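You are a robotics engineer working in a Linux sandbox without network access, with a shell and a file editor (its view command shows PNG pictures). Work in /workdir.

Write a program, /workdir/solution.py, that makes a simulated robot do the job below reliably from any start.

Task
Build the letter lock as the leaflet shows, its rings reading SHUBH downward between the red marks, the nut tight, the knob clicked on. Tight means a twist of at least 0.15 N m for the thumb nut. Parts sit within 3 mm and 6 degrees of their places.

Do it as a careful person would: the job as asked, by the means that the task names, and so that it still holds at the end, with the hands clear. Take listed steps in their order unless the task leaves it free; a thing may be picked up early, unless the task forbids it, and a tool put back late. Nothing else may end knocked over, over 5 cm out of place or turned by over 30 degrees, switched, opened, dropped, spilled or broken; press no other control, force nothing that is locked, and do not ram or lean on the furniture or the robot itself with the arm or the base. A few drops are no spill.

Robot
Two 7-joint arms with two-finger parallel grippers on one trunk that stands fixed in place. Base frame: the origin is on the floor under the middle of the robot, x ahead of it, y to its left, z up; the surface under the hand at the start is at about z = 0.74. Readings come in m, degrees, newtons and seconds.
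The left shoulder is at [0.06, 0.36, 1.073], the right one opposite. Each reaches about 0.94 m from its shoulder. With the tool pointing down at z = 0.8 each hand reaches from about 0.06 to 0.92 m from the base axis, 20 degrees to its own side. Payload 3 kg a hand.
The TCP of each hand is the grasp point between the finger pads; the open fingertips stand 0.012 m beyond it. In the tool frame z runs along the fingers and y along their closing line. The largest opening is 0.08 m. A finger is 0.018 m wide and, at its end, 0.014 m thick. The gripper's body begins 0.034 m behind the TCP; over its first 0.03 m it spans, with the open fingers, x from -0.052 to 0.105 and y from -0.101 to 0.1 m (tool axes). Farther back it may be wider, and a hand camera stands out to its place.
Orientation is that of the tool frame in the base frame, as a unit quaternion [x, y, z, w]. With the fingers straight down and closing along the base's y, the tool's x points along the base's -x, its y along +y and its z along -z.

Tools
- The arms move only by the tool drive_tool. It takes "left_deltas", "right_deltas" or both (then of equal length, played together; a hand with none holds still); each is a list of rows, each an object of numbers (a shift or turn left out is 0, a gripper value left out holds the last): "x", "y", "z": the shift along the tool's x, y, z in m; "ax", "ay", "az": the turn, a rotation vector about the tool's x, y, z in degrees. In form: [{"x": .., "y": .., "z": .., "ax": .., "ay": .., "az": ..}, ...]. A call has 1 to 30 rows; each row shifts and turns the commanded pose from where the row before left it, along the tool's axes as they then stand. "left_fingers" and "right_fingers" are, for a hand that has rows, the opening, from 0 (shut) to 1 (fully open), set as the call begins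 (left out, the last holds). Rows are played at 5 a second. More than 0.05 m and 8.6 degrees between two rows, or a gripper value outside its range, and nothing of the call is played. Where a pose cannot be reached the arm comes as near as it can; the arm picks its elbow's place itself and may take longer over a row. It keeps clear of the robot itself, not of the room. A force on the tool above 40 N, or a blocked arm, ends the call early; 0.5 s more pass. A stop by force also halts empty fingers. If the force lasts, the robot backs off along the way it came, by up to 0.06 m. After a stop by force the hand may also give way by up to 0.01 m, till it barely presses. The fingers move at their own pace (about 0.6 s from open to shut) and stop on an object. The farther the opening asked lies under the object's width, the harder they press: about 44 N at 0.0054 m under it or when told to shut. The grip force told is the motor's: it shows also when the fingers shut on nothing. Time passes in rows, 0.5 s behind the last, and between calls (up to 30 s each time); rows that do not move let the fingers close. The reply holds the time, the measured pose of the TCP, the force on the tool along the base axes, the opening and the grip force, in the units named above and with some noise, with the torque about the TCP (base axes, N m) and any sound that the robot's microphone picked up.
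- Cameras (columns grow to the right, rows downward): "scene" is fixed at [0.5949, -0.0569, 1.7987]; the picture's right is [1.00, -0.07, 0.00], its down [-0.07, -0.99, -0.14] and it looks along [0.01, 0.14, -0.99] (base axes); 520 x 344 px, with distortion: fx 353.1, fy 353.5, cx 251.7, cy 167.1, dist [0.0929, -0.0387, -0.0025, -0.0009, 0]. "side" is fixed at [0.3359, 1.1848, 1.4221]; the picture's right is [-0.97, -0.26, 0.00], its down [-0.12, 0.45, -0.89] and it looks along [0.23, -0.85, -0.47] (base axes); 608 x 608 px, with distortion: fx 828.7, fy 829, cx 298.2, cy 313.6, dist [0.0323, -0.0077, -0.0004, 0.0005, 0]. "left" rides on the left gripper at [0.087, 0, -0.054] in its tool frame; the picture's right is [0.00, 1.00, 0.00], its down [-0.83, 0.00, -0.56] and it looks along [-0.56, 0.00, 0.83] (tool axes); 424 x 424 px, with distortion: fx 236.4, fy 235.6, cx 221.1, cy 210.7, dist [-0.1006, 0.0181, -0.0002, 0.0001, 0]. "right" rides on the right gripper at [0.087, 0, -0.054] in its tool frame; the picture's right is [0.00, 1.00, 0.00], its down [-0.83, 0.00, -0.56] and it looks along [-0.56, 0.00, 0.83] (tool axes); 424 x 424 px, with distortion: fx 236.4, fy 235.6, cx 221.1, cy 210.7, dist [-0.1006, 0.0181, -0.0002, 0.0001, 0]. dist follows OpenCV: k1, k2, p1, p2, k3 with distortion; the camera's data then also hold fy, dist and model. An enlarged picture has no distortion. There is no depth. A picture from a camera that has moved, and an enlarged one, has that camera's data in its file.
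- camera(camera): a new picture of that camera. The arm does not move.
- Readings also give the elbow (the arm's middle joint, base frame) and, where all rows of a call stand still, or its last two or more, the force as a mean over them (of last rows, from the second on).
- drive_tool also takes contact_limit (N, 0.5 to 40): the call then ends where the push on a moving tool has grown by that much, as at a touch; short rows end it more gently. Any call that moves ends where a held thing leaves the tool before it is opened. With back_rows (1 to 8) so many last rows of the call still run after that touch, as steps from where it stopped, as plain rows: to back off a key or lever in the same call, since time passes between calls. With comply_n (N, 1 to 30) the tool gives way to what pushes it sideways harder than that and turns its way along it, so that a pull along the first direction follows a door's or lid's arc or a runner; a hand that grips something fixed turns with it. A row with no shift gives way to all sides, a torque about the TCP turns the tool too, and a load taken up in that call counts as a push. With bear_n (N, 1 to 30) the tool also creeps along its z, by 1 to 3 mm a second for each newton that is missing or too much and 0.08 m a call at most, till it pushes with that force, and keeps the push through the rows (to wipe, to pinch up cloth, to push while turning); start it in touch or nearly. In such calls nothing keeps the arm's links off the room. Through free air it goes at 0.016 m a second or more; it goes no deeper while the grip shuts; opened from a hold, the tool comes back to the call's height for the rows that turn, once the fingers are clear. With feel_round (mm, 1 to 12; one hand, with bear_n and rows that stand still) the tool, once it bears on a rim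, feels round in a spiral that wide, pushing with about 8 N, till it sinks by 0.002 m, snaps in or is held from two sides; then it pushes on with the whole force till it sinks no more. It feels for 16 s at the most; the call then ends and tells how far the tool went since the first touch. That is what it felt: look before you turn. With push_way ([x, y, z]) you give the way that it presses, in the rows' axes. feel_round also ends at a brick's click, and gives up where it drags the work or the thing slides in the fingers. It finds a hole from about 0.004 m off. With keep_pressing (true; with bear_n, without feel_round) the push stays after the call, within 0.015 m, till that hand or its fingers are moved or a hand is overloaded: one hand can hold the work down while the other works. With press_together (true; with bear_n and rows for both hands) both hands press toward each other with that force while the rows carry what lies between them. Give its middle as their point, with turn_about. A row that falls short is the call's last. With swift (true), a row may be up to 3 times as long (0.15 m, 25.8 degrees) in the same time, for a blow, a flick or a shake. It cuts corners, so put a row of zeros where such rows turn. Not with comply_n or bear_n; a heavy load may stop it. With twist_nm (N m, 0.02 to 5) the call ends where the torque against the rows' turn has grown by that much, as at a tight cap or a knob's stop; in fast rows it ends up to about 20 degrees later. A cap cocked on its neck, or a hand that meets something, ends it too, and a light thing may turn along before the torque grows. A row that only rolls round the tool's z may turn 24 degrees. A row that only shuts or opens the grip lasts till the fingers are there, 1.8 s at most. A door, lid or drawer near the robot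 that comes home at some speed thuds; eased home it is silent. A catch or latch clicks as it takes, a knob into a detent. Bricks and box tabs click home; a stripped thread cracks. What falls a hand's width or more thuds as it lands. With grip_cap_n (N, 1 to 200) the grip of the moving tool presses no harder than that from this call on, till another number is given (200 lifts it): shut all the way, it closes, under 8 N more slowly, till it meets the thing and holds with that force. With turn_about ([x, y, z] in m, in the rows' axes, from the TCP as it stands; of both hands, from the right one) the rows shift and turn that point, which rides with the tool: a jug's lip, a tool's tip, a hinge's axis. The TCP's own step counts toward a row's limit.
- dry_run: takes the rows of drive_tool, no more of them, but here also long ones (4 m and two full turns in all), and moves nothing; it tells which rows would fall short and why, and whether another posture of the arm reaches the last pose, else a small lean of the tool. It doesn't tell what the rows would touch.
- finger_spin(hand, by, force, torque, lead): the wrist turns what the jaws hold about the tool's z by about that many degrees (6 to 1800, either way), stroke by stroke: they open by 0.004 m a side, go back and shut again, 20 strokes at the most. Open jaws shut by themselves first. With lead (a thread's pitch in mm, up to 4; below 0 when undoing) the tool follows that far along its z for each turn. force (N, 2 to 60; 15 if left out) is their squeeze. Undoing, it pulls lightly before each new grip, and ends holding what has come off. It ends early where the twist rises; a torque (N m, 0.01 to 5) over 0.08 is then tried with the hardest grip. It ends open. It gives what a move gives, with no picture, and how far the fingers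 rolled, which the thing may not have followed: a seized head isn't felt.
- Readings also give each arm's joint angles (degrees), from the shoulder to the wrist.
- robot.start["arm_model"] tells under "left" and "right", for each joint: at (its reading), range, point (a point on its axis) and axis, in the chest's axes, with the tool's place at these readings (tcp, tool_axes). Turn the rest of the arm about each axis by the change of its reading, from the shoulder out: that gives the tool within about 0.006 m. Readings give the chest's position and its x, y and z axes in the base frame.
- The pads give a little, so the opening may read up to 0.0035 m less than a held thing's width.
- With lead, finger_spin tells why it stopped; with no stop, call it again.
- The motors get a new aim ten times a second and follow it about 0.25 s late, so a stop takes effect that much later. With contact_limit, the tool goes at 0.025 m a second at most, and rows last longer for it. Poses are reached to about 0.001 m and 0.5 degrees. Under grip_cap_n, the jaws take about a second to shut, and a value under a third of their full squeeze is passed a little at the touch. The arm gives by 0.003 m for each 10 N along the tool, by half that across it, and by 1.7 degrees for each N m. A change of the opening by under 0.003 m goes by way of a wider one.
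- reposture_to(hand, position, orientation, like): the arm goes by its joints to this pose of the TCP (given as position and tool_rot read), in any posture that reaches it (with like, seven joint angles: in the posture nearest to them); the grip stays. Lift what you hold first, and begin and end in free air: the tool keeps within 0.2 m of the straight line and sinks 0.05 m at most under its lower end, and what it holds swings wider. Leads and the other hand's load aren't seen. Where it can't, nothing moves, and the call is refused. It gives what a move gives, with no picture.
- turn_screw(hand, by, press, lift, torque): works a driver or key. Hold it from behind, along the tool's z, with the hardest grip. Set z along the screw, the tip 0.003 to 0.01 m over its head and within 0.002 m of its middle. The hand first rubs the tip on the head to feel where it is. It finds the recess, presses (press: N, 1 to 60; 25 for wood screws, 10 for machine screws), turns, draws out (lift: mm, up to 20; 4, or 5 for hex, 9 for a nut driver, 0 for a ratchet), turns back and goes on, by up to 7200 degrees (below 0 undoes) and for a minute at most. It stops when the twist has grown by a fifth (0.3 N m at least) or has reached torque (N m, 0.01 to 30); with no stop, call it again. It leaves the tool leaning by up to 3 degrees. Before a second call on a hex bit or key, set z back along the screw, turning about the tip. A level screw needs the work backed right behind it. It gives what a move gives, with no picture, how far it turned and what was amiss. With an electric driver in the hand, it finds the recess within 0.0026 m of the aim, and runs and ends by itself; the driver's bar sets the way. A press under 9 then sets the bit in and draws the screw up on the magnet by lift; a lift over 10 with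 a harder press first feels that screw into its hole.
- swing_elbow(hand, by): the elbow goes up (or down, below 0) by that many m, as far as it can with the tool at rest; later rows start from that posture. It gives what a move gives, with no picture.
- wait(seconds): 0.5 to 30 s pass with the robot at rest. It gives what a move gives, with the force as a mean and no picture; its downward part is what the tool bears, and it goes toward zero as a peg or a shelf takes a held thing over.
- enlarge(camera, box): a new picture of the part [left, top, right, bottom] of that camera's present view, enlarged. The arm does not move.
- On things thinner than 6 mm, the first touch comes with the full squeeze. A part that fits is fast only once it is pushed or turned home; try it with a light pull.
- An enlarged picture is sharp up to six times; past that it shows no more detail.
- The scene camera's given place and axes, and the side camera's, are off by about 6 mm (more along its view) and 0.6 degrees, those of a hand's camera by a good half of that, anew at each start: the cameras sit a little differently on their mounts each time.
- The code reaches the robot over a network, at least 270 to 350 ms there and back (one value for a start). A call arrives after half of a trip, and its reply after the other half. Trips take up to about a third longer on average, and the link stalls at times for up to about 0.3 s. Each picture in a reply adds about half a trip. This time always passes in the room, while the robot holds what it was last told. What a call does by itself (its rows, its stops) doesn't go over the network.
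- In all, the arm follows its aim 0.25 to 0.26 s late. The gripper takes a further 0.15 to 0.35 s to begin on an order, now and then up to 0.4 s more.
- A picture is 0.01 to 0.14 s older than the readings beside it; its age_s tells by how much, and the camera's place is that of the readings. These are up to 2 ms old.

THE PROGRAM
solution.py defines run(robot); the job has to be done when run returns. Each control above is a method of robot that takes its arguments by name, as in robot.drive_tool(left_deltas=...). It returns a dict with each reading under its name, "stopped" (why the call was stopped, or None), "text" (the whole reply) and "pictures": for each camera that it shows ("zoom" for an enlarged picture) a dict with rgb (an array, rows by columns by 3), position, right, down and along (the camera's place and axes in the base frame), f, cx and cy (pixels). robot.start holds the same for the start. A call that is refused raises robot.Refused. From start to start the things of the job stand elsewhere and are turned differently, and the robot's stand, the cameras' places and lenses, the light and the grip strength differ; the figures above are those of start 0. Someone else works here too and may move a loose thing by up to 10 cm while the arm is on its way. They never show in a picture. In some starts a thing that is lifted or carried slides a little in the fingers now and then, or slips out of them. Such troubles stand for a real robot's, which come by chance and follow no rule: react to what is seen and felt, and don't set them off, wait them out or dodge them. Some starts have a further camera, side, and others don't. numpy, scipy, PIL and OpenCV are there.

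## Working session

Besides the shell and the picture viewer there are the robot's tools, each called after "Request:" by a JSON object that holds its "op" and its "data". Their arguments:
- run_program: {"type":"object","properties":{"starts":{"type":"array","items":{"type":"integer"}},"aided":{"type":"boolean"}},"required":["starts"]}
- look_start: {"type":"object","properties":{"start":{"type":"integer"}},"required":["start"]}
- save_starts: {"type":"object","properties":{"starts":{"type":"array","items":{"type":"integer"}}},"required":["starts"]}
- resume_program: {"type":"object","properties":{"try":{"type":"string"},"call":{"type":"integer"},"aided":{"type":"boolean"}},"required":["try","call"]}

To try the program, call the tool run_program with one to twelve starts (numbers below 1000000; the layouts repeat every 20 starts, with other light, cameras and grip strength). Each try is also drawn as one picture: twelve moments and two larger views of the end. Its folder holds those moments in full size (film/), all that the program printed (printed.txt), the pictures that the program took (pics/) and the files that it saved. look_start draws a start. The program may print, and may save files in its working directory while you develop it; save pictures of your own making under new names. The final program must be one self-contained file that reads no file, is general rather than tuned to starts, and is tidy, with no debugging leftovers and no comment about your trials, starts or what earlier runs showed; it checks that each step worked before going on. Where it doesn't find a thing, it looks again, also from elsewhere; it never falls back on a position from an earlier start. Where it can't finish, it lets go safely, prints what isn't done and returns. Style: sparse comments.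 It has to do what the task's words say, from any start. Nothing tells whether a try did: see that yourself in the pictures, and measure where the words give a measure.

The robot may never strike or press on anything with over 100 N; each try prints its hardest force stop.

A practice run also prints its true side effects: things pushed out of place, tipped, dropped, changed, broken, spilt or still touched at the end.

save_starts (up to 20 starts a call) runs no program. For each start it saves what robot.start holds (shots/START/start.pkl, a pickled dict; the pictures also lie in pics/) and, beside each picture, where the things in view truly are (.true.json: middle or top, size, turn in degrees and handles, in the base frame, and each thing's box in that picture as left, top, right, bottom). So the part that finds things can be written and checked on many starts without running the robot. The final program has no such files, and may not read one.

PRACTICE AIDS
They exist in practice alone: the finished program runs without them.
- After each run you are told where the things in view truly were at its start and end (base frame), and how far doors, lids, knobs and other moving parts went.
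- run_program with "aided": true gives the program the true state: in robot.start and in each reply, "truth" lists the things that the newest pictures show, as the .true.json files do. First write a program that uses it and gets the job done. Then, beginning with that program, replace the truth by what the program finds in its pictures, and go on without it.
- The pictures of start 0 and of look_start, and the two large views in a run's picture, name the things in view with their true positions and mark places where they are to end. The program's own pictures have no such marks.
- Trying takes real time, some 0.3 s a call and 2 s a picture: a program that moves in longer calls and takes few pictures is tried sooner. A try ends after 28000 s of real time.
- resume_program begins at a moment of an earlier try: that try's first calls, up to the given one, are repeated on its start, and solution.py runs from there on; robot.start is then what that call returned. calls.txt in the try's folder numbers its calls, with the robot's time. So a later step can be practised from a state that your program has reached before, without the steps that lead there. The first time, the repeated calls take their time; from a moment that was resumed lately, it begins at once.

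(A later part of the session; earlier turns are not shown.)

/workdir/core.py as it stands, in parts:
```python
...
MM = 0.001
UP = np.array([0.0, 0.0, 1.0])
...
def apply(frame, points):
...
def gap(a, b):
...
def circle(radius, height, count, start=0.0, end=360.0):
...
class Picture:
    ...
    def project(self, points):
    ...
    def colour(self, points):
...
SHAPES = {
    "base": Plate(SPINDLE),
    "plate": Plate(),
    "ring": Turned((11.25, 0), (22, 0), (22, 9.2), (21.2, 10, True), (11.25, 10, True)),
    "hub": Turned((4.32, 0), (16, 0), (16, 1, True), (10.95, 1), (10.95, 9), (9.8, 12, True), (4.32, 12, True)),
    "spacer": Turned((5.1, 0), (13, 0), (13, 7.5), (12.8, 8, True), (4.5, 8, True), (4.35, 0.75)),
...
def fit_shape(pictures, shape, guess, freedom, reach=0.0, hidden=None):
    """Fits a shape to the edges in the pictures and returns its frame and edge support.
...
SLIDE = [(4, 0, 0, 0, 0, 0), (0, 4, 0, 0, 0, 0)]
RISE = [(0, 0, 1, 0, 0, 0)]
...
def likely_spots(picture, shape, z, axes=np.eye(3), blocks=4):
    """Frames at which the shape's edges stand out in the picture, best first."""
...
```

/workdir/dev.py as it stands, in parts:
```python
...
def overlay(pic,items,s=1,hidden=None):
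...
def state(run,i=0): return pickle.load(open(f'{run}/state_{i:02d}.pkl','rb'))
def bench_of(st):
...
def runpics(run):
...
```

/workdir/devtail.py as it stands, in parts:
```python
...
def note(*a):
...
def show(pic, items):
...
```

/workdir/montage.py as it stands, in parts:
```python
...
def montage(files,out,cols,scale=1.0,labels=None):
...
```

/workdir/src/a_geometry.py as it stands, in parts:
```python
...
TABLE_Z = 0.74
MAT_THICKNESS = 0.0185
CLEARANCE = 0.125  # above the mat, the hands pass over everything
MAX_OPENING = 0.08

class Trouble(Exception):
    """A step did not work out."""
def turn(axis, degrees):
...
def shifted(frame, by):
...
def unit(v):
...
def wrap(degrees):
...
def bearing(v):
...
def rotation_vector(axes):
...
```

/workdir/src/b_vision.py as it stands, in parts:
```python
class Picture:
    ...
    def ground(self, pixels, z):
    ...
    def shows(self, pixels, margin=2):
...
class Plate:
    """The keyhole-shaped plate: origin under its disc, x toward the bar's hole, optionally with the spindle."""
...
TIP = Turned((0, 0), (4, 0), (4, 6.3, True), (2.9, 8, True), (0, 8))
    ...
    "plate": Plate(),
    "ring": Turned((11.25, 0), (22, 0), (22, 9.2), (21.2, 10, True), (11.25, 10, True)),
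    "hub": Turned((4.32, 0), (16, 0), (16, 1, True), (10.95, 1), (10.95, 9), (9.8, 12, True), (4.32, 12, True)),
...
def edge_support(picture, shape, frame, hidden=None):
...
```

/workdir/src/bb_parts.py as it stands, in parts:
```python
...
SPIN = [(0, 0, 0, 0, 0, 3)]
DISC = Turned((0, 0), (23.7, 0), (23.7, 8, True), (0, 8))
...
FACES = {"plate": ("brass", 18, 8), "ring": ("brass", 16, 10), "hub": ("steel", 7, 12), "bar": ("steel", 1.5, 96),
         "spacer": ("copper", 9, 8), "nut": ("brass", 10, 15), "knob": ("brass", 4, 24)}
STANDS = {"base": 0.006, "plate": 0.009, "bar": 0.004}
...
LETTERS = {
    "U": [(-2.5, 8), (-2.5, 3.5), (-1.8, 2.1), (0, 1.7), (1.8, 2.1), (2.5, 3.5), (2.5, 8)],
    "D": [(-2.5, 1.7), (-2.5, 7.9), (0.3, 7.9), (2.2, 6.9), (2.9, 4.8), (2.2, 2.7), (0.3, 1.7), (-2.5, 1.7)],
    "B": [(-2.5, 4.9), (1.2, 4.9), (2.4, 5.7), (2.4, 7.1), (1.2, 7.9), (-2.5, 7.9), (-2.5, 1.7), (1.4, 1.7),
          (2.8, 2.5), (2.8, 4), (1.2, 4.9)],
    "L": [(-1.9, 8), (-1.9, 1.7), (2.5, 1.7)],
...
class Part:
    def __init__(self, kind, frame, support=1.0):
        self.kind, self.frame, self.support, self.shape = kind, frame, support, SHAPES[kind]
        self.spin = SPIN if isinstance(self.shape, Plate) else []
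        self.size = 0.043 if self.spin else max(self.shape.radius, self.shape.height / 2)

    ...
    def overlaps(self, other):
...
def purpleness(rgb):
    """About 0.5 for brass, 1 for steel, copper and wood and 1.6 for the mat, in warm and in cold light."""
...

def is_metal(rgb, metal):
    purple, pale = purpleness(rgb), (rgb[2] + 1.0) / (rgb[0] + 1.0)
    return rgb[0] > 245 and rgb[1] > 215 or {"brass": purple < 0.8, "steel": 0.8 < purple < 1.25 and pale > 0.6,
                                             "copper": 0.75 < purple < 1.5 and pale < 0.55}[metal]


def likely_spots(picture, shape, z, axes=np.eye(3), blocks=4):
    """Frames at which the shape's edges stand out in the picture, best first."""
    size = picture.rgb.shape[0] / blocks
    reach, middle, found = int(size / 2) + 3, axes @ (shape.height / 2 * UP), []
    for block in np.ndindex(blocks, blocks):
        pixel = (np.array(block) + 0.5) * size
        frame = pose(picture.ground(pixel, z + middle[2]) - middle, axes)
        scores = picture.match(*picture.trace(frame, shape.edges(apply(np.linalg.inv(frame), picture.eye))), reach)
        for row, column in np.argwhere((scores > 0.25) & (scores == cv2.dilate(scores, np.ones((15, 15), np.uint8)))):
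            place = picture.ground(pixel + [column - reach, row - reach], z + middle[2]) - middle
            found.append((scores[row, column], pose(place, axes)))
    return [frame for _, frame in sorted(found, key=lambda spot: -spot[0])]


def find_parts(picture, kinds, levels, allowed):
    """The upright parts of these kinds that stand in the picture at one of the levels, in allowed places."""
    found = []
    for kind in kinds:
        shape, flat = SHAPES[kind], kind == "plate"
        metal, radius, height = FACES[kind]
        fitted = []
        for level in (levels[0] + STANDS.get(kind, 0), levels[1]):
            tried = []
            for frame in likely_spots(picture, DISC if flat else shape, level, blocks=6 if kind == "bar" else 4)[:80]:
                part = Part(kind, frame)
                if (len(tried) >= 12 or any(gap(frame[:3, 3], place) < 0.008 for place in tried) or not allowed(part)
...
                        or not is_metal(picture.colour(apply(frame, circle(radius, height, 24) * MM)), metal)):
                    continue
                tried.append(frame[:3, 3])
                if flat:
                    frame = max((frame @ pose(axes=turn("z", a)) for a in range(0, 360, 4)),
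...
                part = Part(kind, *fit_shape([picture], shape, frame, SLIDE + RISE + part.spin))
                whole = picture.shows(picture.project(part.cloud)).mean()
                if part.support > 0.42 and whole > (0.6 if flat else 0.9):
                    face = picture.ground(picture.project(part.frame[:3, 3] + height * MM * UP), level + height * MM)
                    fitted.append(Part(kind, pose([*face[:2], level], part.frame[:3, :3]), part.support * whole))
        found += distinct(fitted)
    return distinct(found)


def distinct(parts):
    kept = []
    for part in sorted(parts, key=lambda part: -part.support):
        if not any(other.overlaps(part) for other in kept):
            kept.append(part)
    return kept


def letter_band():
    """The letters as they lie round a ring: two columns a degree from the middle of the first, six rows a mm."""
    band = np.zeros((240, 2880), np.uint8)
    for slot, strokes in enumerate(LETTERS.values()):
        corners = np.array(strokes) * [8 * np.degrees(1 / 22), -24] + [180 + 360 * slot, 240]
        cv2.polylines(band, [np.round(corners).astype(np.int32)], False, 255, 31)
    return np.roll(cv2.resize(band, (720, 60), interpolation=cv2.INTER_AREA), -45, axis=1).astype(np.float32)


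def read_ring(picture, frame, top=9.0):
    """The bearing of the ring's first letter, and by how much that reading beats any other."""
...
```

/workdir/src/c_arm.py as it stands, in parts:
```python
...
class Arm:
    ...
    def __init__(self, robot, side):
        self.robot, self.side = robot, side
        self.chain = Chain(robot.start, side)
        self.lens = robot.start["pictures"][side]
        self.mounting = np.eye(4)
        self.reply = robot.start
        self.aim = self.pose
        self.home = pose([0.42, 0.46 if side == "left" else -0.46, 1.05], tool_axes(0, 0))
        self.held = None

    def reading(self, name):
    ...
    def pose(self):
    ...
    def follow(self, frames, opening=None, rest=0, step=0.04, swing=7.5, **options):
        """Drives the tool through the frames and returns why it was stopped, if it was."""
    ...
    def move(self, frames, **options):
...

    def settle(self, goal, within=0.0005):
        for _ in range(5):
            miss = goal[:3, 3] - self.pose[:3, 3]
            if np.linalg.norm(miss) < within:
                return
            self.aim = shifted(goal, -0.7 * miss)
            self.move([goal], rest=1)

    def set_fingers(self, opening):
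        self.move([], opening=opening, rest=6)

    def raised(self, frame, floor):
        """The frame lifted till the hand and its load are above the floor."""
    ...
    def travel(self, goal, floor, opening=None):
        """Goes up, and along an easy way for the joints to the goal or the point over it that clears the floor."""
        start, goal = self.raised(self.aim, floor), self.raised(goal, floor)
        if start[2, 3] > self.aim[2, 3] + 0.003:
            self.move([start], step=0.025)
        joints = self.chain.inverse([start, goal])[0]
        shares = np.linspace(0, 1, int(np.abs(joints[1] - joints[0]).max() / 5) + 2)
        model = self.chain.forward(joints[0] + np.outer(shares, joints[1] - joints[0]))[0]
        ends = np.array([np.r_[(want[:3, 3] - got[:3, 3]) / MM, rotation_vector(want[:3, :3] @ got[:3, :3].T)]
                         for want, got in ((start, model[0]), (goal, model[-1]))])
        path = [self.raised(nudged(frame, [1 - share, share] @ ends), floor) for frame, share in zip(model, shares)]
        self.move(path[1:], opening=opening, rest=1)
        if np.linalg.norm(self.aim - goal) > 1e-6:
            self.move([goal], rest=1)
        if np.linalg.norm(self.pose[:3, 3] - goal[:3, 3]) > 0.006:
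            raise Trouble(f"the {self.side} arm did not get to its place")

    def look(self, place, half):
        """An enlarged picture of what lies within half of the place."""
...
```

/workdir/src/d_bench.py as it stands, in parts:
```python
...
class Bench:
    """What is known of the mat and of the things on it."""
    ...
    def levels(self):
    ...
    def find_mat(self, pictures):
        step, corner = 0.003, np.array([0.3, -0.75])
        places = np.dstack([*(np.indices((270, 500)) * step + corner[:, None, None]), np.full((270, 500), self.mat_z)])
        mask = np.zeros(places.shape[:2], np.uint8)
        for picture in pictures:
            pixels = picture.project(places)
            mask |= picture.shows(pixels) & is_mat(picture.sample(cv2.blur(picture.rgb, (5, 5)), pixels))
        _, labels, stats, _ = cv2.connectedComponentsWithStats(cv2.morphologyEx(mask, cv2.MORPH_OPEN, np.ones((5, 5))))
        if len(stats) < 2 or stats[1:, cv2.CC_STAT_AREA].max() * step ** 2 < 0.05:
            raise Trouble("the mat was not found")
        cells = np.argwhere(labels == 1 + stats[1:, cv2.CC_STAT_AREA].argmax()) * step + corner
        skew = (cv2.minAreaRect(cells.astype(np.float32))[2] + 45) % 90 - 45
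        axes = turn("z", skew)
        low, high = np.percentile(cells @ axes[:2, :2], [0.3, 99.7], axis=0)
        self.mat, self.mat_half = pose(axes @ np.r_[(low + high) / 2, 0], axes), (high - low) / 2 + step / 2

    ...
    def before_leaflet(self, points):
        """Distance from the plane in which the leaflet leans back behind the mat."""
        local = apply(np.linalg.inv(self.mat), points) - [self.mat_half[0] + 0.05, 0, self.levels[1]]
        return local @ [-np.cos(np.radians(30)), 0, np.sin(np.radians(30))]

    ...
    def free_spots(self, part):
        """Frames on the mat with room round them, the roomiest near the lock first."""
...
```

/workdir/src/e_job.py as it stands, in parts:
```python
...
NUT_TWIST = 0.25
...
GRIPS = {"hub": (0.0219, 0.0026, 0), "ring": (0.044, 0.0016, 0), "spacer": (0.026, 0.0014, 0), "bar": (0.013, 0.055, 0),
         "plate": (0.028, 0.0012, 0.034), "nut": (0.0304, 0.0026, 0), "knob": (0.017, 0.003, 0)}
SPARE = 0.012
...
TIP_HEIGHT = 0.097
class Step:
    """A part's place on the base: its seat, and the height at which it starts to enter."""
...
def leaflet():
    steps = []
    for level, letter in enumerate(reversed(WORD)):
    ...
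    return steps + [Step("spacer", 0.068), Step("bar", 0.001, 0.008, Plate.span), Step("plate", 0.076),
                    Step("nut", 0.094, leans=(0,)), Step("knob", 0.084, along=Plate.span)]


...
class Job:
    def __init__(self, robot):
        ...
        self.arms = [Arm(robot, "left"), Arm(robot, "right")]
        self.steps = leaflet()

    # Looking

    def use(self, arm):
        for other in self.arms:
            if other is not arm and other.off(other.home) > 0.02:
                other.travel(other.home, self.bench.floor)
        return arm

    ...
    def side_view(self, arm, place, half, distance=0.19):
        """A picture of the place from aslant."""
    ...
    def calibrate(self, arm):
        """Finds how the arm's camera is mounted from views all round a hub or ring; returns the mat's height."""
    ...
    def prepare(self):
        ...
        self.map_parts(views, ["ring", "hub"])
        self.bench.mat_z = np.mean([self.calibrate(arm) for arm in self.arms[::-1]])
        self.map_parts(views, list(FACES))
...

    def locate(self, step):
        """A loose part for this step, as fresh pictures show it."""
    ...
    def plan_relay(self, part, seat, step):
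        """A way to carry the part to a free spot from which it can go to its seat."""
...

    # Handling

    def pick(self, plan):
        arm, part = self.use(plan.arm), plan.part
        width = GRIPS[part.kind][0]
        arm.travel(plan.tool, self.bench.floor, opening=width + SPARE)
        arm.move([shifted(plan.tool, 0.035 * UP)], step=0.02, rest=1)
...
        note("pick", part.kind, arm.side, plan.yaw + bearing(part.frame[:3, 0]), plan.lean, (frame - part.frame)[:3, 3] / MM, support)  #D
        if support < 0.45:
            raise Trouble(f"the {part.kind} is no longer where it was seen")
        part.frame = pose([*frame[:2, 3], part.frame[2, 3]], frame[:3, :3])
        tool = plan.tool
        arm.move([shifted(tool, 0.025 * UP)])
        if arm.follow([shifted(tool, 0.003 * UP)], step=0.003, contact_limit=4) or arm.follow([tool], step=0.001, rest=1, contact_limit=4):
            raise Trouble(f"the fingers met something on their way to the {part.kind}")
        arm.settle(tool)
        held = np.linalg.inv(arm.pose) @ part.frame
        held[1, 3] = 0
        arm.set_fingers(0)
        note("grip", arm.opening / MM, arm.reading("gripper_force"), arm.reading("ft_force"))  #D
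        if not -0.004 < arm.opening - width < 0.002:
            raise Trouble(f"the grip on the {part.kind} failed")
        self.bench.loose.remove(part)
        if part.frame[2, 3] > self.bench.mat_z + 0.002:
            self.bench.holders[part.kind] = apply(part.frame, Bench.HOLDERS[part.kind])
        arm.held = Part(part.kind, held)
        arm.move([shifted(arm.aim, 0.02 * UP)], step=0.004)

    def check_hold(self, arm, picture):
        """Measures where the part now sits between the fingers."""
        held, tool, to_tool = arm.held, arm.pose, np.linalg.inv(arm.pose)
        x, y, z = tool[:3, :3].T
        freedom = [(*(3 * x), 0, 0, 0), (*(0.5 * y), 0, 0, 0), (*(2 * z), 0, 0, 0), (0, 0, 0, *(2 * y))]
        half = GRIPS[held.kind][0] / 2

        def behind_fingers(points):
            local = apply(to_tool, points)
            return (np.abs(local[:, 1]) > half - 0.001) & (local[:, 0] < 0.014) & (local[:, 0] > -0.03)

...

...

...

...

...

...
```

View /workdir/v/a.png

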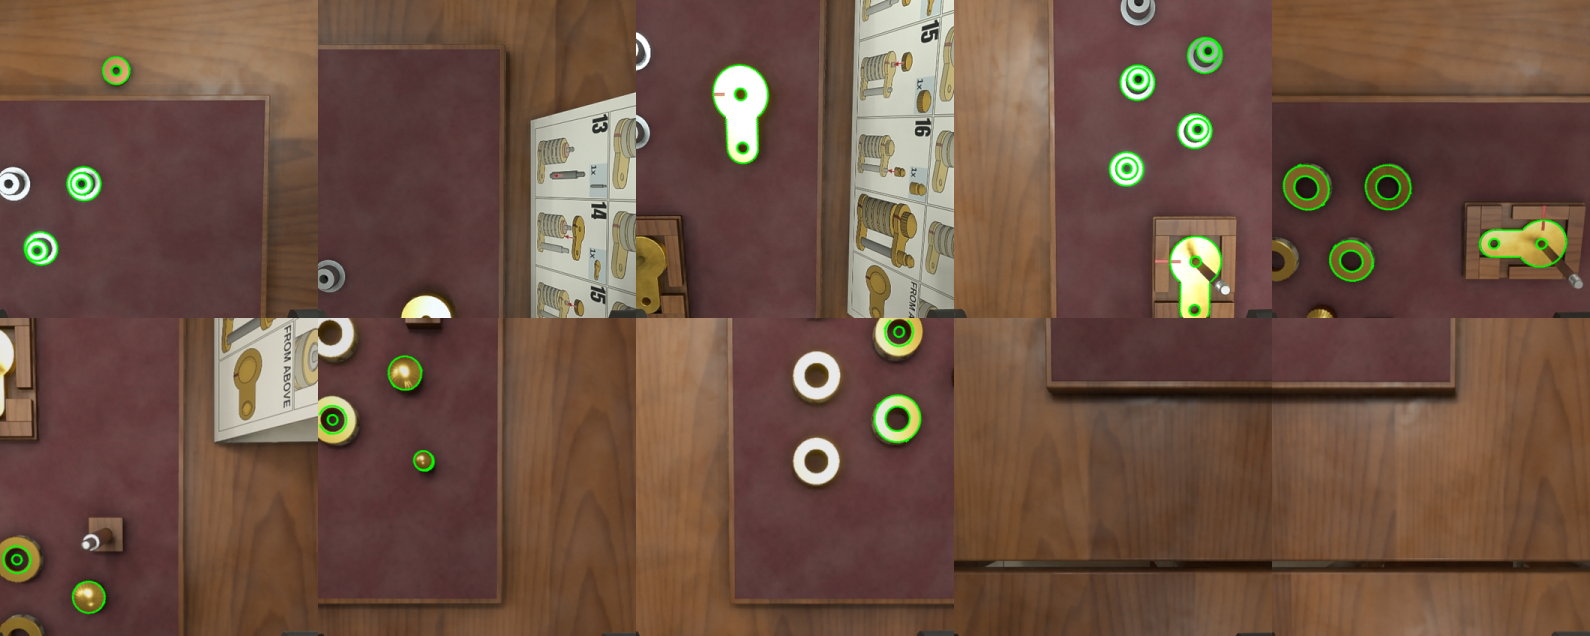

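```bash
cd /workdir && cat > /tmp/t.py <<'E'
import sys;sys.path.insert(0,'/workdir')
from dev import *
run='runs/008_start0'
P=runpics(run);b=bench_of(state(run))
pic=P[25]()
for xy in ((.574,-.115),(.574,-.193)):
    print(pic.colour(circle(16,10,24)*MM+[*xy,.7585]))
pic=P[20]();g=pose([.734,-.052,.7625]);sh=SHAPES['bar']
f,s=fit_shape([pic],sh,g,SLIDE+RISE,reach=.004);print(f[:3,3]*1000,s,pic.colour(apply(f,circle(1.5,96,24)*MM)))
print([x[:2,3]*1000 for x in likely_spots(pic,sh,.7625,blocks=6)[:40] if gap(x[:3,3],g[:3,3])<.02])
im=overlay(pic,[(sh,f)],5);x,y=(pic.project(apply(f,.05*UP))*5).astype(int)
ims=[im[y-200:y+200,x-200:x+200]]
pic=P[17]()
for xy in ((.649,-.076),(.574,-.037)):
    f,s=fit_shape([pic],SHAPES['ring'],pose([*xy,.7585]),SLIDE+RISE,reach=.004);print(s,f[:3,3]*1000)
    im=overlay(pic,[(SHAPES['ring'],f)],5);x,y=(pic.project(apply(f,.005*UP))*5).astype(int)
    ims.append(im[y-200:y+200,max(x-200,0):max(x-200,0)+400])
montage(ims,'v/a.png',3,1)
E
python3 /tmp/t.py
```

```text
[233. 233. 234.]
[233.  233.  233.5]
[731.72 -55.07 757.18] 0.6508991895918663 [229.  229.5 228.5]
[array([735.25, -52.2 ]), array([747.31, -48.47])]
0.6398909923099476 [650.19 -76.52 763.19]
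0.47477553231401187 [575.63 -38.01 767.42]
```

View /workdir/v/a.png

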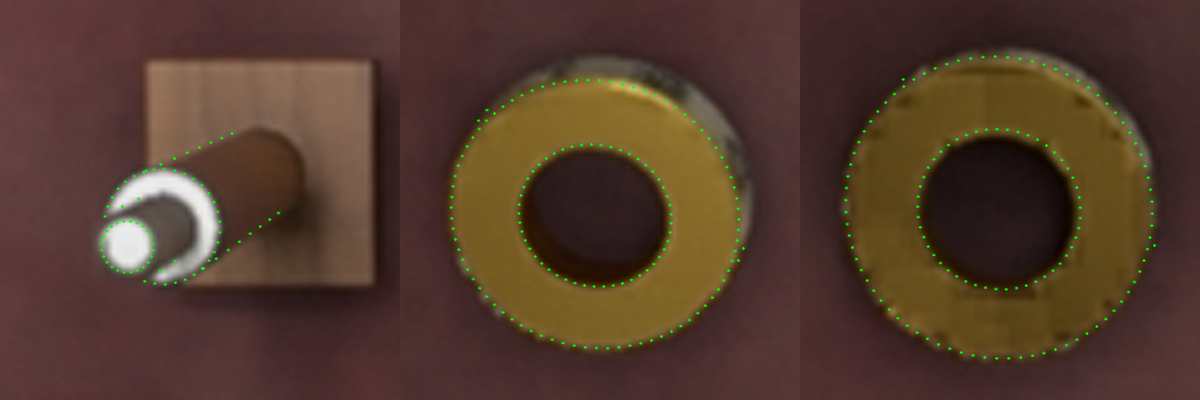

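```bash
cd /workdir && python3 - <<'E'
p='src/b_vision.py';s=open(p).read()
s=s.replace("(22, 9.2), (21.2, 10, True)","(22, 9.3), (21.5, 9.9, True)")
open(p,'w').write(s)
p='src/bb_parts.py';s=open(p).read()
a=s.index('def is_metal');b=s.index('def likely_spots')
s=s[:a]+'''def shows_metal(picture, part):
    metal, radius, height = FACES[part.kind]
    rgb = picture.colour(apply(part.frame, circle(radius, height, 24) * MM))
    purple, pale = purpleness(rgb), (rgb[2] + 1.0) / (rgb[0] + 1.0)
    glare = rgb[0] > 200 and rgb[1] > 175
    return glare or {"brass": purple < 0.8, "steel": 0.8 < purple < 1.25 and pale > 0.6,
                     "copper": 0.75 < purple < 1.5 and pale < 0.55}[metal]


'''+s[b:]
a=s.index('def find_parts');b=s.index('def letter_band')
s=s[:a]+'''def find_parts(picture, kinds, levels, allowed):
    """The upright parts of these kinds that stand in the picture at one of the levels, in allowed places."""
    found = []
    for kind in kinds:
        shape, height, fitted = SHAPES[kind], FACES[kind][2] * MM, []
        for level in (levels[0] + STANDS.get(kind, 0), levels[1]):
            tried = []
            for frame in likely_spots(picture, DISC if kind == "plate" else shape, level, blocks=6 if kind == "bar" else 4):
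                part = Part(kind, frame)
                if (len(tried) >= 12 or any(gap(frame[:3, 3], place) < 0.008 for place in tried) or not allowed(part)
                        or any(other.overlaps(part) for other in found) or not (kind == "bar" or shows_metal(picture, part))):
                    continue
                tried.append(frame[:3, 3])
                if part.spin:
                    frame = max((frame @ pose(axes=turn("z", a)) for a in range(0, 360, 4)),
                                key=lambda turned: edge_support(picture, shape, turned))
                frame, support = fit_shape([picture], shape, frame, SLIDE + RISE + part.spin, reach=0.003)
                face = picture.ground(picture.project(frame[:3, 3] + height * UP), level + height)
                if support > 0.42 and shows_metal(picture, Part(kind, frame)):
                    fitted.append(Part(kind, pose([*face[:2], level], frame[:3, :3]), support))
        found += distinct(fitted)
    for part in found:
        part.whole = picture.shows(picture.project(part.cloud)).mean()
    return [part for part in found if part.whole > 0.6]


def distinct(parts):
    kept = []
    for part in sorted(parts, key=lambda part: -part.support * part.whole * part.size ** 0.25):
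        if not any(other.overlaps(part) for other in kept):
            kept.append(part)
    return kept


'''+s[b:]
s=s.replace("key=lambda spot: -spot[0])]","key=lambda spot: -spot[0])[:80]]")
s=s.replace("        self.spin = SPIN if","        self.whole = 1.0\n        self.spin = SPIN if")
open(p,'w').write(s)
p='src/d_bench.py';s=open(p).read()
s=s.replace("(high - low) / 2 + step / 2","(high - low) / 2 + MAT_RIM").replace("self.mat_half[0] + 0.05","self.mat_half[0] + 0.046")
open(p,'w').write(s)
p='src/a_geometry.py';s=open(p).read()
s=s.replace("MAT_THICKNESS = 0.0185\n","MAT_THICKNESS = 0.0185\nMAT_RIM = 0.006\n")
open(p,'w').write(s)

p='src/c_arm.py';s=open(p).read()
a=s.index('    def settle(');b=s.index('    def set_fingers')
s=s[:a]+'''    def steer(self, tool, heights, step, limit):
        """Goes from height to height over the tool frame, making up each time for the joints' sideways error."""
        for height in heights:
            if self.follow([shifted(tool, height * UP + self.trim)], step=step, contact_limit=limit):
                return False
            self.trim = np.clip(self.trim + 0.7 * (tool - self.pose)[:3, 3] * [1, 1, 0], -0.002, 0.002)
            note("  steer", height / MM, (self.pose - tool)[:3, 3] / MM, self.reading("ft_force"))  #D
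        return True

'''+s[b:]
s=s.replace("        self.held = None\n","        self.held, self.trim = None, np.zeros(3)\n")
s=s.replace("        start, goal = self.raised(self.aim, floor), self.raised(goal, floor)\n","        start, goal, self.trim = self.raised(self.aim, floor), self.raised(goal, floor), np.zeros(3)\n")
open(p,'w').write(s)

p='src/e_job.py';s=open(p).read()
s=s.replace("self.bench.mat_z = np.mean([self.calibrate(arm) for arm in self.arms[::-1]])","self.bench.mat_z = min(self.calibrate(arm) for arm in self.arms[::-1])")
a=s.index('    # Handling')
s=s[:a]+'''    # Handling

    def pick(self, plan):
        arm, part = self.use(plan.arm), plan.part
        arm.travel(plan.tool, self.bench.floor, opening=GRIPS[part.kind][0] + SPARE)
        arm.move([shifted(plan.tool, 0.035 * UP)], step=0.02, rest=1)
        picture = arm.look(part.middle, part.size + 0.016)
        frame, support = fit_shape([picture], part.shape, part.frame, SLIDE + RISE + part.spin, reach=0.008)
        note("pick", part.kind, arm.side, plan.yaw + bearing(part.frame[:3, 0]), plan.lean, (frame - part.frame)[:3, 3] / MM, support)  #D
        if support < 0.45 or gap(frame[:3, 3], part.frame[:3, 3]) > 0.003:
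            raise Trouble(f"the {part.kind} is no longer where it was seen")
        part.frame = pose([*frame[:2, 3], part.frame[2, 3]], frame[:3, :3])
        self.grip(arm, part, plan.tool)
        self.bench.loose.remove(part)
        if part.kind in STANDS and part.frame[2, 3] > self.bench.mat_z + 0.002:
            self.bench.holders[part.kind] = apply(part.frame, Bench.HOLDERS[part.kind])
        arm.move([shifted(arm.aim, 0.02 * UP)], step=0.004)

    def grip(self, arm, part, tool):
        if not (arm.steer(tool, [0.018, 0.004], 0.003, 4) and arm.steer(tool, [0], 0.001, 4)):
            raise Trouble(f"the fingers met something on their way to the {part.kind}")
        held = np.linalg.inv(arm.pose) @ part.frame
        held[1, 3] = 0
        arm.set_fingers(0)
        note("grip", arm.opening / MM, arm.reading("gripper_force"), arm.reading("ft_force"))  #D
        if not -0.0045 < arm.opening - GRIPS[part.kind][0] < 0.002:
            raise Trouble(f"the grip on the {part.kind} failed")
        arm.held = Part(part.kind, held)

    def check_hold(self, arm, picture):
        """Measures where the part now sits between the fingers."""
        held, tool, to_tool = arm.held, arm.pose, np.linalg.inv(arm.pose)
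        x, y, z = tool[:3, :3].T
        freedom = [(*(3 * x), 0, 0, 0), (*(0.5 * y), 0, 0, 0), (*(2 * z), 0, 0, 0), (0, 0, 0, *(2 * y))]
        half = GRIPS[held.kind][0] / 2

        def behind_fingers(points):
            local = apply(to_tool, points)
            return (np.abs(local[:, 1]) > half - 0.001) & (local[:, 0] < 0.014) & (local[:, 0] > -0.03)

        frame, support = fit_shape([picture], held.shape, tool @ held.frame, freedom, 0.005, behind_fingers)
        note("hold", (frame - tool @ held.frame)[:3, 3] / MM, rotation_vector(frame[:3, :3] @ (tool @ held.frame)[:3, :3].T), support, arm.opening / MM)  #D
        show(picture, [(held.shape, frame)])  #D
        if support < 0.45:
            raise Trouble(f"the {held.kind} has shifted in the fingers")
        held.frame = to_tool @ frame

    def lower(self, arm, tool, depth):
        """Slides the held part from over the mouth down to its seat, shifting it a little where it catches."""
        arm.steer(tool, [depth + 0.005, depth + 0.002], 0.001, 4)
        slow = np.arange(depth - 0.001, max(depth - 0.014, 0.002), -0.003)
        fast = np.linspace(depth - 0.013, 0.002, int(depth / 0.025) + 2)[1:] if depth > 0.016 else []
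        for aside in [np.zeros(3), *circle(0.0008, 0, 4), *circle(0.0016, 0, 7)]:
            aimed, height = shifted(tool, aside), arm.pose[2, 3] - tool[2, 3]
            if (arm.steer(aimed, [h for h in slow if h < height], 0.0005, 4)
                    and arm.steer(aimed, [h for h in fast if h < height], 0.002, 6)):
                arm.steer(aimed, [-0.002], 0.0004, 2.5)
            height = arm.pose[2, 3] - tool[2, 3]
            note("lower", (arm.pose - tool)[:3, 3] / MM, arm.reading("ft_force"))  #D
            if height < 0.003:
                return aimed
            arm.move([shifted(arm.aim, 0.002 * UP)], step=0.001)
        raise Trouble(f"the {arm.held.kind} stopped {height / MM:.0f} mm over its seat")

    def release(self, arm):
        opening, arm.held = max(arm.opening, GRIPS[arm.held.kind][0]) + SPARE, None
        arm.set_fingers(opening)
        arm.move([shifted(arm.aim, 0.015 * UP)], step=0.005)

    def put_down(self, arm, goal):
        kind, tool = arm.held.kind, goal @ np.linalg.inv(arm.held.frame)
        arm.travel(tool, self.bench.floor)
        arm.move([shifted(tool, 0.03 * UP)], step=0.02)
        arm.steer(tool, [0.004], 0.003, 4) and arm.steer(tool, [-0.004], 0.0005, 2.5)
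        self.release(arm)
        self.bench.loose.append(Part(kind, goal))

    def mount(self, arm, step, seat):
        """Carries the held part to the lock, lines it up with the spindle or the bar and lowers it."""
        tip = shifted(seat, (self.bench.base.frame[2, 3] + TIP_HEIGHT - TIP.height - seat[2, 3]) * UP)
        tool = seat @ np.linalg.inv(arm.held.frame)
        back = -unit(tool[:3, 0] * [1, 1, 0]) * (arm.held.shape.radius + 0.012)
        arm.travel(shifted(tool, back), tip[2, 3] + 0.022)
        picture = arm.look(apply(arm.pose, arm.held.middle) - 0.25 * back, arm.held.size + 0.022)
        self.check_hold(arm, picture)
        if step.kind not in ("bar", "plate"):
            frame, support = fit_shape([picture], TIP, tip, SLIDE, reach=0.002)
            note("tip", (frame - tip)[:3, 3] / MM, support)  #D
            if support > 0.5 and gap(frame[:3, 3], tip[:3, 3]) < 0.003:
                seat = shifted(seat, frame[:3, 3] - tip[:3, 3])
        tool = seat @ np.linalg.inv(arm.held.frame)
        arm.move([shifted(tool, (arm.aim[2, 3] - tool[2, 3]) * UP)], step=0.01)
        if not arm.steer(tool, [step.depth + 0.008], 0.003, 4):
            raise Trouble(f"the {step} met something on its way down")
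        return self.lower(arm, tool, step.depth)

    def screw(self, arm):
        for _ in range(4):
            arm.reply = self.robot.finger_spin(hand=arm.side, by=1800, force=15, torque=NUT_TWIST, lead=1.25)
            arm.aim = arm.pose
            note("spin", arm.pose[:3, 3] / MM, arm.opening / MM, [l for l in arm.reply["text"].splitlines() if not l.startswith(("left_", "right_", "chest"))], [k for k in arm.reply if not k.startswith(("left_", "right_", "chest"))])  #D
            if arm.reply["stopped"]:
                return

    def click(self, arm, tool):
        for limit in (15, 30):
            stopped = arm.follow([shifted(tool, -0.016 * UP + arm.trim)], step=0.001, contact_limit=limit)
            note("click", (arm.pose - tool)[:3, 3] / MM, arm.reading("ft_force"), [l for l in arm.reply["text"].splitlines() if not l.startswith(("left_", "right_", "chest"))])  #D

    def seated(self, step, seat):
        """Looks whether the step's part is in its place; returns its frame, a ring's with x to its letter."""
        part = Part(step.kind, seat)
        picture = self.side_view(self.active, part.middle, part.size + 0.014)
        frame, support = fit_shape([picture], part.shape, seat, SLIDE, reach=0.0015)
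        note("seated", (frame - seat)[:3, 3] / MM, support)  #D
        show(picture, [(part.shape, frame)])  #D
        if support < 0.45 or gap(frame[:3, 3], seat[:3, 3]) > 0.0028:
            return None
        if step.letter:
            first, margin = read_ring(picture, frame)
            frame[:3, :3] = turn("z", first + 45 * list(LETTERS).index(step.letter))
            note("letter", wrap(bearing(frame[:3, 0]) - bearing(seat[:3, 0])), margin)  #D
            if margin < 0.05:
                raise Trouble(f"the {step} could not be read")
        return frame

    def bring(self, step, seat):
        for _ in range(3):
            part = self.locate(step)
            plan = self.plan(part, seat, step.leans, step.kind in ("ring", "plate"))
            if plan:
                self.pick(plan)
                tool = self.mount(plan.arm, step, plan.goal)
                if step.kind == "nut":
                    self.screw(plan.arm)
                if step.kind == "knob":
                    self.click(plan.arm, tool)
                return self.release(plan.arm)
            plan = self.plan_relay(part, seat, step)
            self.pick(plan)
            self.put_down(plan.arm, plan.goal)
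        raise Trouble(f"the {step} could not be brought within reach")

    def recover(self):
        for arm in self.arms:
            if arm.held and arm.opening > GRIPS[arm.held.kind][0] - 0.006:
                arm.move([arm.raised(arm.aim, self.bench.floor)], step=0.004)
                part = Part(arm.held.kind, arm.pose @ arm.held.frame)
                self.put_down(arm, pose(self.bench.free_spots(part)[0][:3, 3], turn("z", bearing(part.frame[:3, 0]))))
            arm.held = None
            if arm.opening < 0.05:
                arm.set_fingers(arm.opening + SPARE)

    def fit(self, step):
        seat = self.bench.base.frame @ step.seat
        for attempt in range(4):
            try:
                if not attempt or self.seated(step, seat) is None:
                    self.bring(step, seat)
                    if self.seated(step, seat) is None and step.kind not in ("nut", "knob"):
                        raise Trouble(f"the {step} is not in its place")
                self.bench.built.append(Part(step.kind, seat))
                return
            except Trouble as trouble:
                print(f"{step}: {trouble}")
                note("TROUBLE", trouble)  #D
                self.recover()
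        raise Trouble(f"the {step} could not be fitted")


'''
s=s.replace('''    def use(self, arm):
''','''    def use(self, arm):
        self.active = arm or self.active
''').replace("        self.steps = leaflet()\n","        self.steps, self.active = leaflet(), self.arms[0]\n")
s=s.replace('Step("nut", 0.094, leans=(0,)), Step("knob", 0.084, along=Plate.span)','Step("nut", 0.094, leans=(0,)), Step("knob", 0.092, along=Plate.span)')
open(p,'w').write(s)
E
./mk.sh 15; cat > /tmp/t.py <<'E'
import sys;sys.path.insert(0,'/workdir')
from dev import *
for run in ('runs/008_start0','runs/008_start3'):
    P=runpics(run);b=bench_of(state(run));t=time.time()
    A=distinct([p for n in list(P)[:10] for p in find_parts(P[n](),list(FACES),b.levels,b.allows)])
    print(time.time()-t,sorted((p.kind,round(float(p.support),2)) for p in A))
E
python3 /tmp/t.py; python3 t_map.py | sed 's/np.float64//g' | cut -c1-420
```

```text
1195 solution.py
15.618189811706543 [('bar', 0.65), ('hub', 0.72), ('hub', 0.77), ('hub', 0.78), ('hub', 0.79), ('hub', 0.81), ('knob', 0.47), ('nut', 0.85), ('plate', 0.71), ('plate', 0.87), ('ring', 0.52), ('ring', 0.71), ('ring', 0.86), ('ring', 0.87), ('ring', 0.89), ('spacer', 0.71)]
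15.149523496627808 [('bar', 0.66), ('hub', 0.65), ('hub', 0.7), ('hub', 0.71), ('hub', 0.73), ('hub', 0.8), ('knob', 0.49), ('nut', 0.82), ('plate', 0.75), ('plate', 0.8), ('ring', 0.86), ('ring', 0.88), ('ring', 0.88), ('ring', 0.89), ('ring', 0.91), ('spacer', 0.74)]
1 [21.  4.] [159. 429.] 0.0
1 14 [('bar', 0.67, 762), ('hub', 0.59, 758), ('hub', 0.62, 758), ('hub', 0.63, 758), ('hub', 0.63, 758), ('hub', 0.69, 758), ('knob', 0.51, 758), ('nut', 0.84, 758), ('plate', 0.67, 768), ('plate', 0.8, 768), ('ring', 0.66, 758), ('ring', 0.68, 758), ('ring', 0.69, 758), ('ring', 0.7, 758), ('ring', 0.7, 758), ('spacer', 0.65, 758)]
8 [19.5  2.5] [157.5 427.5] 0.0
8 14 [('bar', 0.54, 762), ('hub', 0.62, 758), ('hub', 0.63, 758), ('hub', 0.64, 758), ('hub', 0.69, 758), ('hub', 0.76, 758), ('knob', 0.64, 758), ('nut', 0.83, 758), ('plate', 0.62, 768), ('plate', 0.7, 768), ('ring', 0.58, 758), ('ring', 0.73, 758), ('ring', 0.74, 758), ('ring', 0.77, 758), ('ring', 0.87, 758), ('spacer', 0.74, 758)]
17 [20.5  3.5] [157.5 427.5] 0.0
17 13 [('bar', 0.7, 762), ('hub', 0.6, 758), ('hub', 0.65, 758), ('hub', 0.66, 758), ('hub', 0.68, 758), ('hub', 0.7, 758), ('knob', 0.58, 758), ('nut', 0.84, 758), ('plate', 0.71, 768), ('plate', 0.73, 768), ('ring', 0.76, 758), ('ring', 0.76, 758), ('ring', 0.76, 758), ('ring', 0.77, 758), ('ring', 0.78, 758), ('spacer', 0.78, 740)]
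19 [19.5  4.5] [157.5 427.5] 0.0
19 13 [('bar', 0.46, 762), ('bar', 0.63, 762), ('hub', 0.66, 758), ('hub', 0.66, 758), ('hub', 0.7, 758), ('hub', 0.7, 758), ('hub', 0.78, 758), ('knob', 0.63, 758), ('nut', 0.82, 758), ('plate', 0.61, 768), ('plate', 0.76, 768), ('ring', 0.75, 758), ('ring', 0.82, 758), ('ring', 0.82, 758), ('ring', 0.82, 758), ('ring', 0.86, 758), ('spacer', 0.83, 740)]
```

Request:
{"op": "run_program", "data": {"starts": [0,3,6,12]}}

```text
start 0: the program ran to its end; ended at 643 s after 269 calls; force stops 0; side effects: none; picture: runs/009_start0/film.png
truly, at the start (base frame, m): steel hub middle [0.564, 0.2, 0.764], turned 131.0 degrees; letter ring middle [0.574, -0.037, 0.763], turned -20.0 degrees; steel hub middle [0.574, 0.281, 0.764], turned -90.0 degrees; letter ring middle [0.574, -0.115, 0.763], turned 110.0 degrees; steel hub middle [0.574, 0.349, 0.764], turned -90.0 degrees; letter ring middle [0.574, -0.193, 0.763], turned -130.0 degrees; steel hub middle [0.629, 0.236, 0.764], turned -122.0 degrees; letter ring middle [0.649, -0.076, 0.763], turned 40.0 degrees; steel hub middle [0.637, 0.306, 0.764], turned 150.0 degrees; letter ring middle [0.649, -0.154, 0.763], turned -70.0 degrees; copper spacer middle [0.464, 0.38, 0.744], turned 6.0 degrees; shackle bar middle [0.734, -0.052, 0.811], turned -90.0 degrees; end plate middle [0.734, 0.25, 0.771], turned -90.0 degrees; thumb nut middle [0.717, -0.112, 0.767], turned 77.0 degrees; bar knob middle [0.734, -0.192, 0.771], turned -90.0 degrees; lock spindle middle [0.629, 0.095, 0.812], turned -90.0 degrees
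truly, at the end (base frame, m): steel hub middle [0.63, 0.113, 0.778], turned 130.0 degrees; letter ring middle [0.63, 0.112, 0.779], turned -113.0 degrees; steel hub middle [0.63, 0.114, 0.791], turned -89.0 degrees; letter ring middle [0.63, 0.114, 0.791], turned 69.0 degrees; steel hub middle [0.63, 0.113, 0.803], turned -89.0 degrees; letter ring middle [0.63, 0.113, 0.804], turned 158.0 degrees; steel hub middle [0.629, 0.236, 0.764], turned -122.0 degrees; letter ring middle [0.649, -0.076, 0.763], turned 40.0 degrees; steel hub middle [0.637, 0.306, 0.764], turned 150.0 degrees; letter ring middle [0.649, -0.154, 0.763], turned -70.0 degrees; copper spacer middle [0.464, 0.38, 0.744], turned 6.0 degrees; shackle bar middle [0.734, -0.052, 0.811], turned -90.0 degrees; end plate middle [0.734, 0.25, 0.771], turned -90.0 degrees; thumb nut middle [0.717, -0.112, 0.767], turned 77.0 degrees; bar knob middle [0.734, -0.192, 0.771], turned -90.0 degrees; lock spindle middle [0.629, 0.095, 0.812], turned -91.0 degrees
ring H: the ring is no longer where it was seen
ring U: the ring U could not be read
ring U: the ring U could not be read
ring U: the ring U could not be read
ring U: the ring U could not be read
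Trouble('the ring U could not be fitted')
269 642.1

start 3: the program ran to its end; ended at 1133 s after 487 calls; force stops 0; side effects: none; picture: runs/009_start3/film.png
truly, at the start (base frame, m): steel hub middle [0.574, 0.113, 0.764], turned -90.0 degrees; letter ring middle [0.574, -0.137, 0.763], turned -20.0 degrees; steel hub middle [0.557, 0.175, 0.764], turned 154.0 degrees; letter ring middle [0.56, -0.213, 0.763], turned -50.0 degrees; steel hub middle [0.574, 0.249, 0.764], turned -90.0 degrees; letter ring middle [0.574, -0.293, 0.763], turned -130.0 degrees; steel hub middle [0.644, 0.147, 0.764], turned -90.0 degrees; letter ring middle [0.649, -0.176, 0.763], turned 40.0 degrees; steel hub middle [0.638, 0.195, 0.764], turned 96.0 degrees; letter ring middle [0.649, -0.254, 0.763], turned -70.0 degrees; copper spacer middle [0.572, 0.003, 0.762], turned -44.0 degrees; shackle bar middle [0.734, -0.152, 0.811], turned -90.0 degrees; end plate middle [0.734, 0.15, 0.771], turned -90.0 degrees; thumb nut middle [0.734, -0.227, 0.767], turned -90.0 degrees; bar knob middle [0.734, -0.292, 0.771], turned -90.0 degrees; lock spindle middle [0.629, -0.005, 0.812], turned -90.0 degrees
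truly, at the end (base frame, m): steel hub middle [0.63, 0.013, 0.778], turned -89.0 degrees; letter ring middle [0.63, 0.013, 0.779], turned -113.0 degrees; steel hub middle [0.629, 0.012, 0.791], turned 161.0 degrees; letter ring middle [0.63, 0.012, 0.791], turned 65.0 degrees; steel hub middle [0.629, 0.012, 0.803], turned -89.0 degrees; letter ring middle [0.629, 0.013, 0.804], turned 157.0 degrees; steel hub middle [0.552, 0.107, 0.764], turned -89.0 degrees; letter ring middle [0.57, -0.131, 0.763], turned 158.0 degrees; steel hub middle [0.638, 0.195, 0.764], turned 96.0 degrees; letter ring middle [0.657, -0.257, 0.763], turned -66.0 degrees; copper spacer middle [0.572, 0.003, 0.762], turned -44.0 degrees; shackle bar middle [0.734, -0.152, 0.811], turned -90.0 degrees; end plate middle [0.734, 0.15, 0.771], turned -90.0 degrees; thumb nut middle [0.734, -0.227, 0.767], turned -90.0 degrees; bar knob middle [0.734, -0.292, 0.771], turned -90.0 degrees; lock spindle middle [0.629, -0.005, 0.812], turned -90.0 degrees
hub: the hub is not in its place
hub: the hub stopped 14 mm over its seat
ring U: the ring U is not in its place
ring U: the ring stopped 12 mm over its seat
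ring U: the right arm was stopped: stopped in row 4 (right hand): the held thing left the tool; the commanded pose is now the measured one
ring U: the ring stopped 12 mm over its seat
Trouble('the ring U could not be fitted')
487 1132.7

start 6: the program ran to its end; ended at 882 s after 382 calls; force stops 0; side effects: none; picture: runs/009_start6/film.png
truly, at the start (base frame, m): steel hub middle [0.624, 0.113, 0.764], turned -90.0 degrees; letter ring middle [0.624, -0.137, 0.763], turned -20.0 degrees; steel hub middle [0.624, 0.181, 0.764], turned -90.0 degrees; letter ring middle [0.624, -0.215, 0.763], turned 110.0 degrees; steel hub middle [0.624, 0.249, 0.764], turned -90.0 degrees; letter ring middle [0.624, -0.293, 0.763], turned -130.0 degrees; steel hub middle [0.678, 0.157, 0.764], turned 101.0 degrees; letter ring middle [0.699, -0.176, 0.763], turned 40.0 degrees; steel hub middle [0.694, 0.215, 0.764], turned -90.0 degrees; letter ring middle [0.699, -0.254, 0.763], turned -70.0 degrees; copper spacer middle [0.772, -0.027, 0.762], turned -100.0 degrees; shackle bar middle [0.784, -0.152, 0.811], turned -90.0 degrees; end plate middle [0.784, 0.15, 0.771], turned -90.0 degrees; thumb nut middle [0.784, -0.227, 0.767], turned -90.0 degrees; bar knob middle [0.766, -0.303, 0.771], turned 21.0 degrees; lock spindle middle [0.679, -0.005, 0.812], turned -90.0 degrees
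truly, at the end (base frame, m): steel hub middle [0.68, 0.014, 0.778], turned -89.0 degrees; letter ring middle [0.68, 0.014, 0.779], turned -112.0 degrees; steel hub middle [0.68, 0.014, 0.791], turned -92.0 degrees; letter ring middle [0.68, 0.014, 0.791], turned 69.0 degrees; steel hub middle [0.68, 0.014, 0.803], turned -88.0 degrees; letter ring middle [0.679, 0.014, 0.804], turned 158.0 degrees; steel hub middle [0.678, 0.157, 0.764], turned 101.0 degrees; letter ring middle [0.62, -0.131, 0.763], turned 158.0 degrees; steel hub middle [0.694, 0.215, 0.764], turned -90.0 degrees; letter ring middle [0.599, 0.107, 0.763], turned 157.0 degrees; copper spacer middle [0.772, -0.027, 0.762], turned -100.0 degrees; shackle bar middle [0.784, -0.152, 0.811], turned -90.0 degrees; end plate middle [0.784, 0.15, 0.771], turned -90.0 degrees; thumb nut middle [0.784, -0.227, 0.767], turned -90.0 degrees; bar knob middle [0.766, -0.303, 0.771], turned 21.0 degrees; lock spindle middle [0.679, -0.004, 0.812], turned -91.0 degrees
ring U: the ring U is not in its place
ring U: the ring stopped 13 mm over its seat
ring U: the ring stopped 12 mm over its seat
ring U: the ring U could not be read
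Trouble('the ring U could not be fitted')
382 881.6

start 12: the program ran to its end; ended at 166 s after 62 calls; force stops 0; side effects: none; picture: runs/009_start12/film.png
truly, at the start (base frame, m): steel hub middle [0.674, 0.063, 0.764], turned -90.0 degrees; letter ring middle [0.665, -0.179, 0.763], turned -68.0 degrees; steel hub middle [0.674, 0.131, 0.764], turned -90.0 degrees; letter ring middle [0.674, -0.265, 0.763], turned 110.0 degrees; steel hub middle [0.674, 0.199, 0.764], turned -90.0 degrees; letter ring middle [0.667, -0.356, 0.763], turned 50.0 degrees; steel hub middle [0.744, 0.097, 0.764], turned -90.0 degrees; letter ring middle [0.749, -0.226, 0.763], turned 40.0 degrees; steel hub middle [0.744, 0.165, 0.764], turned -90.0 degrees; letter ring middle [0.749, -0.304, 0.763], turned -70.0 degrees; copper spacer middle [0.676, 0.263, 0.762], turned -16.0 degrees; shackle bar middle [0.834, -0.202, 0.811], turned -90.0 degrees; end plate middle [0.834, 0.1, 0.771], turned -90.0 degrees; thumb nut middle [0.834, -0.277, 0.767], turned -90.0 degrees; bar knob middle [0.834, -0.342, 0.771], turned -90.0 degrees; lock spindle middle [0.729, -0.055, 0.812], turned -90.0 degrees
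truly, at the end (base frame, m): steel hub middle [0.674, 0.063, 0.764], turned -90.0 degrees; letter ring middle [0.665, -0.179, 0.763], turned -68.0 degrees; steel hub middle [0.674, 0.131, 0.764], turned -90.0 degrees; letter ring middle [0.674, -0.265, 0.763], turned 110.0 degrees; steel hub middle [0.674, 0.199, 0.764], turned -90.0 degrees; letter ring middle [0.667, -0.356, 0.763], turned 50.0 degrees; steel hub middle [0.744, 0.097, 0.764], turned -90.0 degrees; letter ring middle [0.749, -0.226, 0.763], turned 40.0 degrees; steel hub middle [0.744, 0.165, 0.764], turned -90.0 degrees; letter ring middle [0.749, -0.304, 0.763], turned -70.0 degrees; copper spacer middle [0.676, 0.263, 0.762], turned -16.0 degrees; shackle bar middle [0.834, -0.202, 0.811], turned -90.0 degrees; end plate middle [0.834, 0.1, 0.771], turned -90.0 degrees; thumb nut middle [0.834, -0.277, 0.767], turned -90.0 degrees; bar knob middle [0.834, -0.342, 0.771], turned -90.0 degrees; lock spindle middle [0.729, -0.055, 0.812], turned -90.0 degrees
Trouble('the spindle was not found')
62 165.7
```

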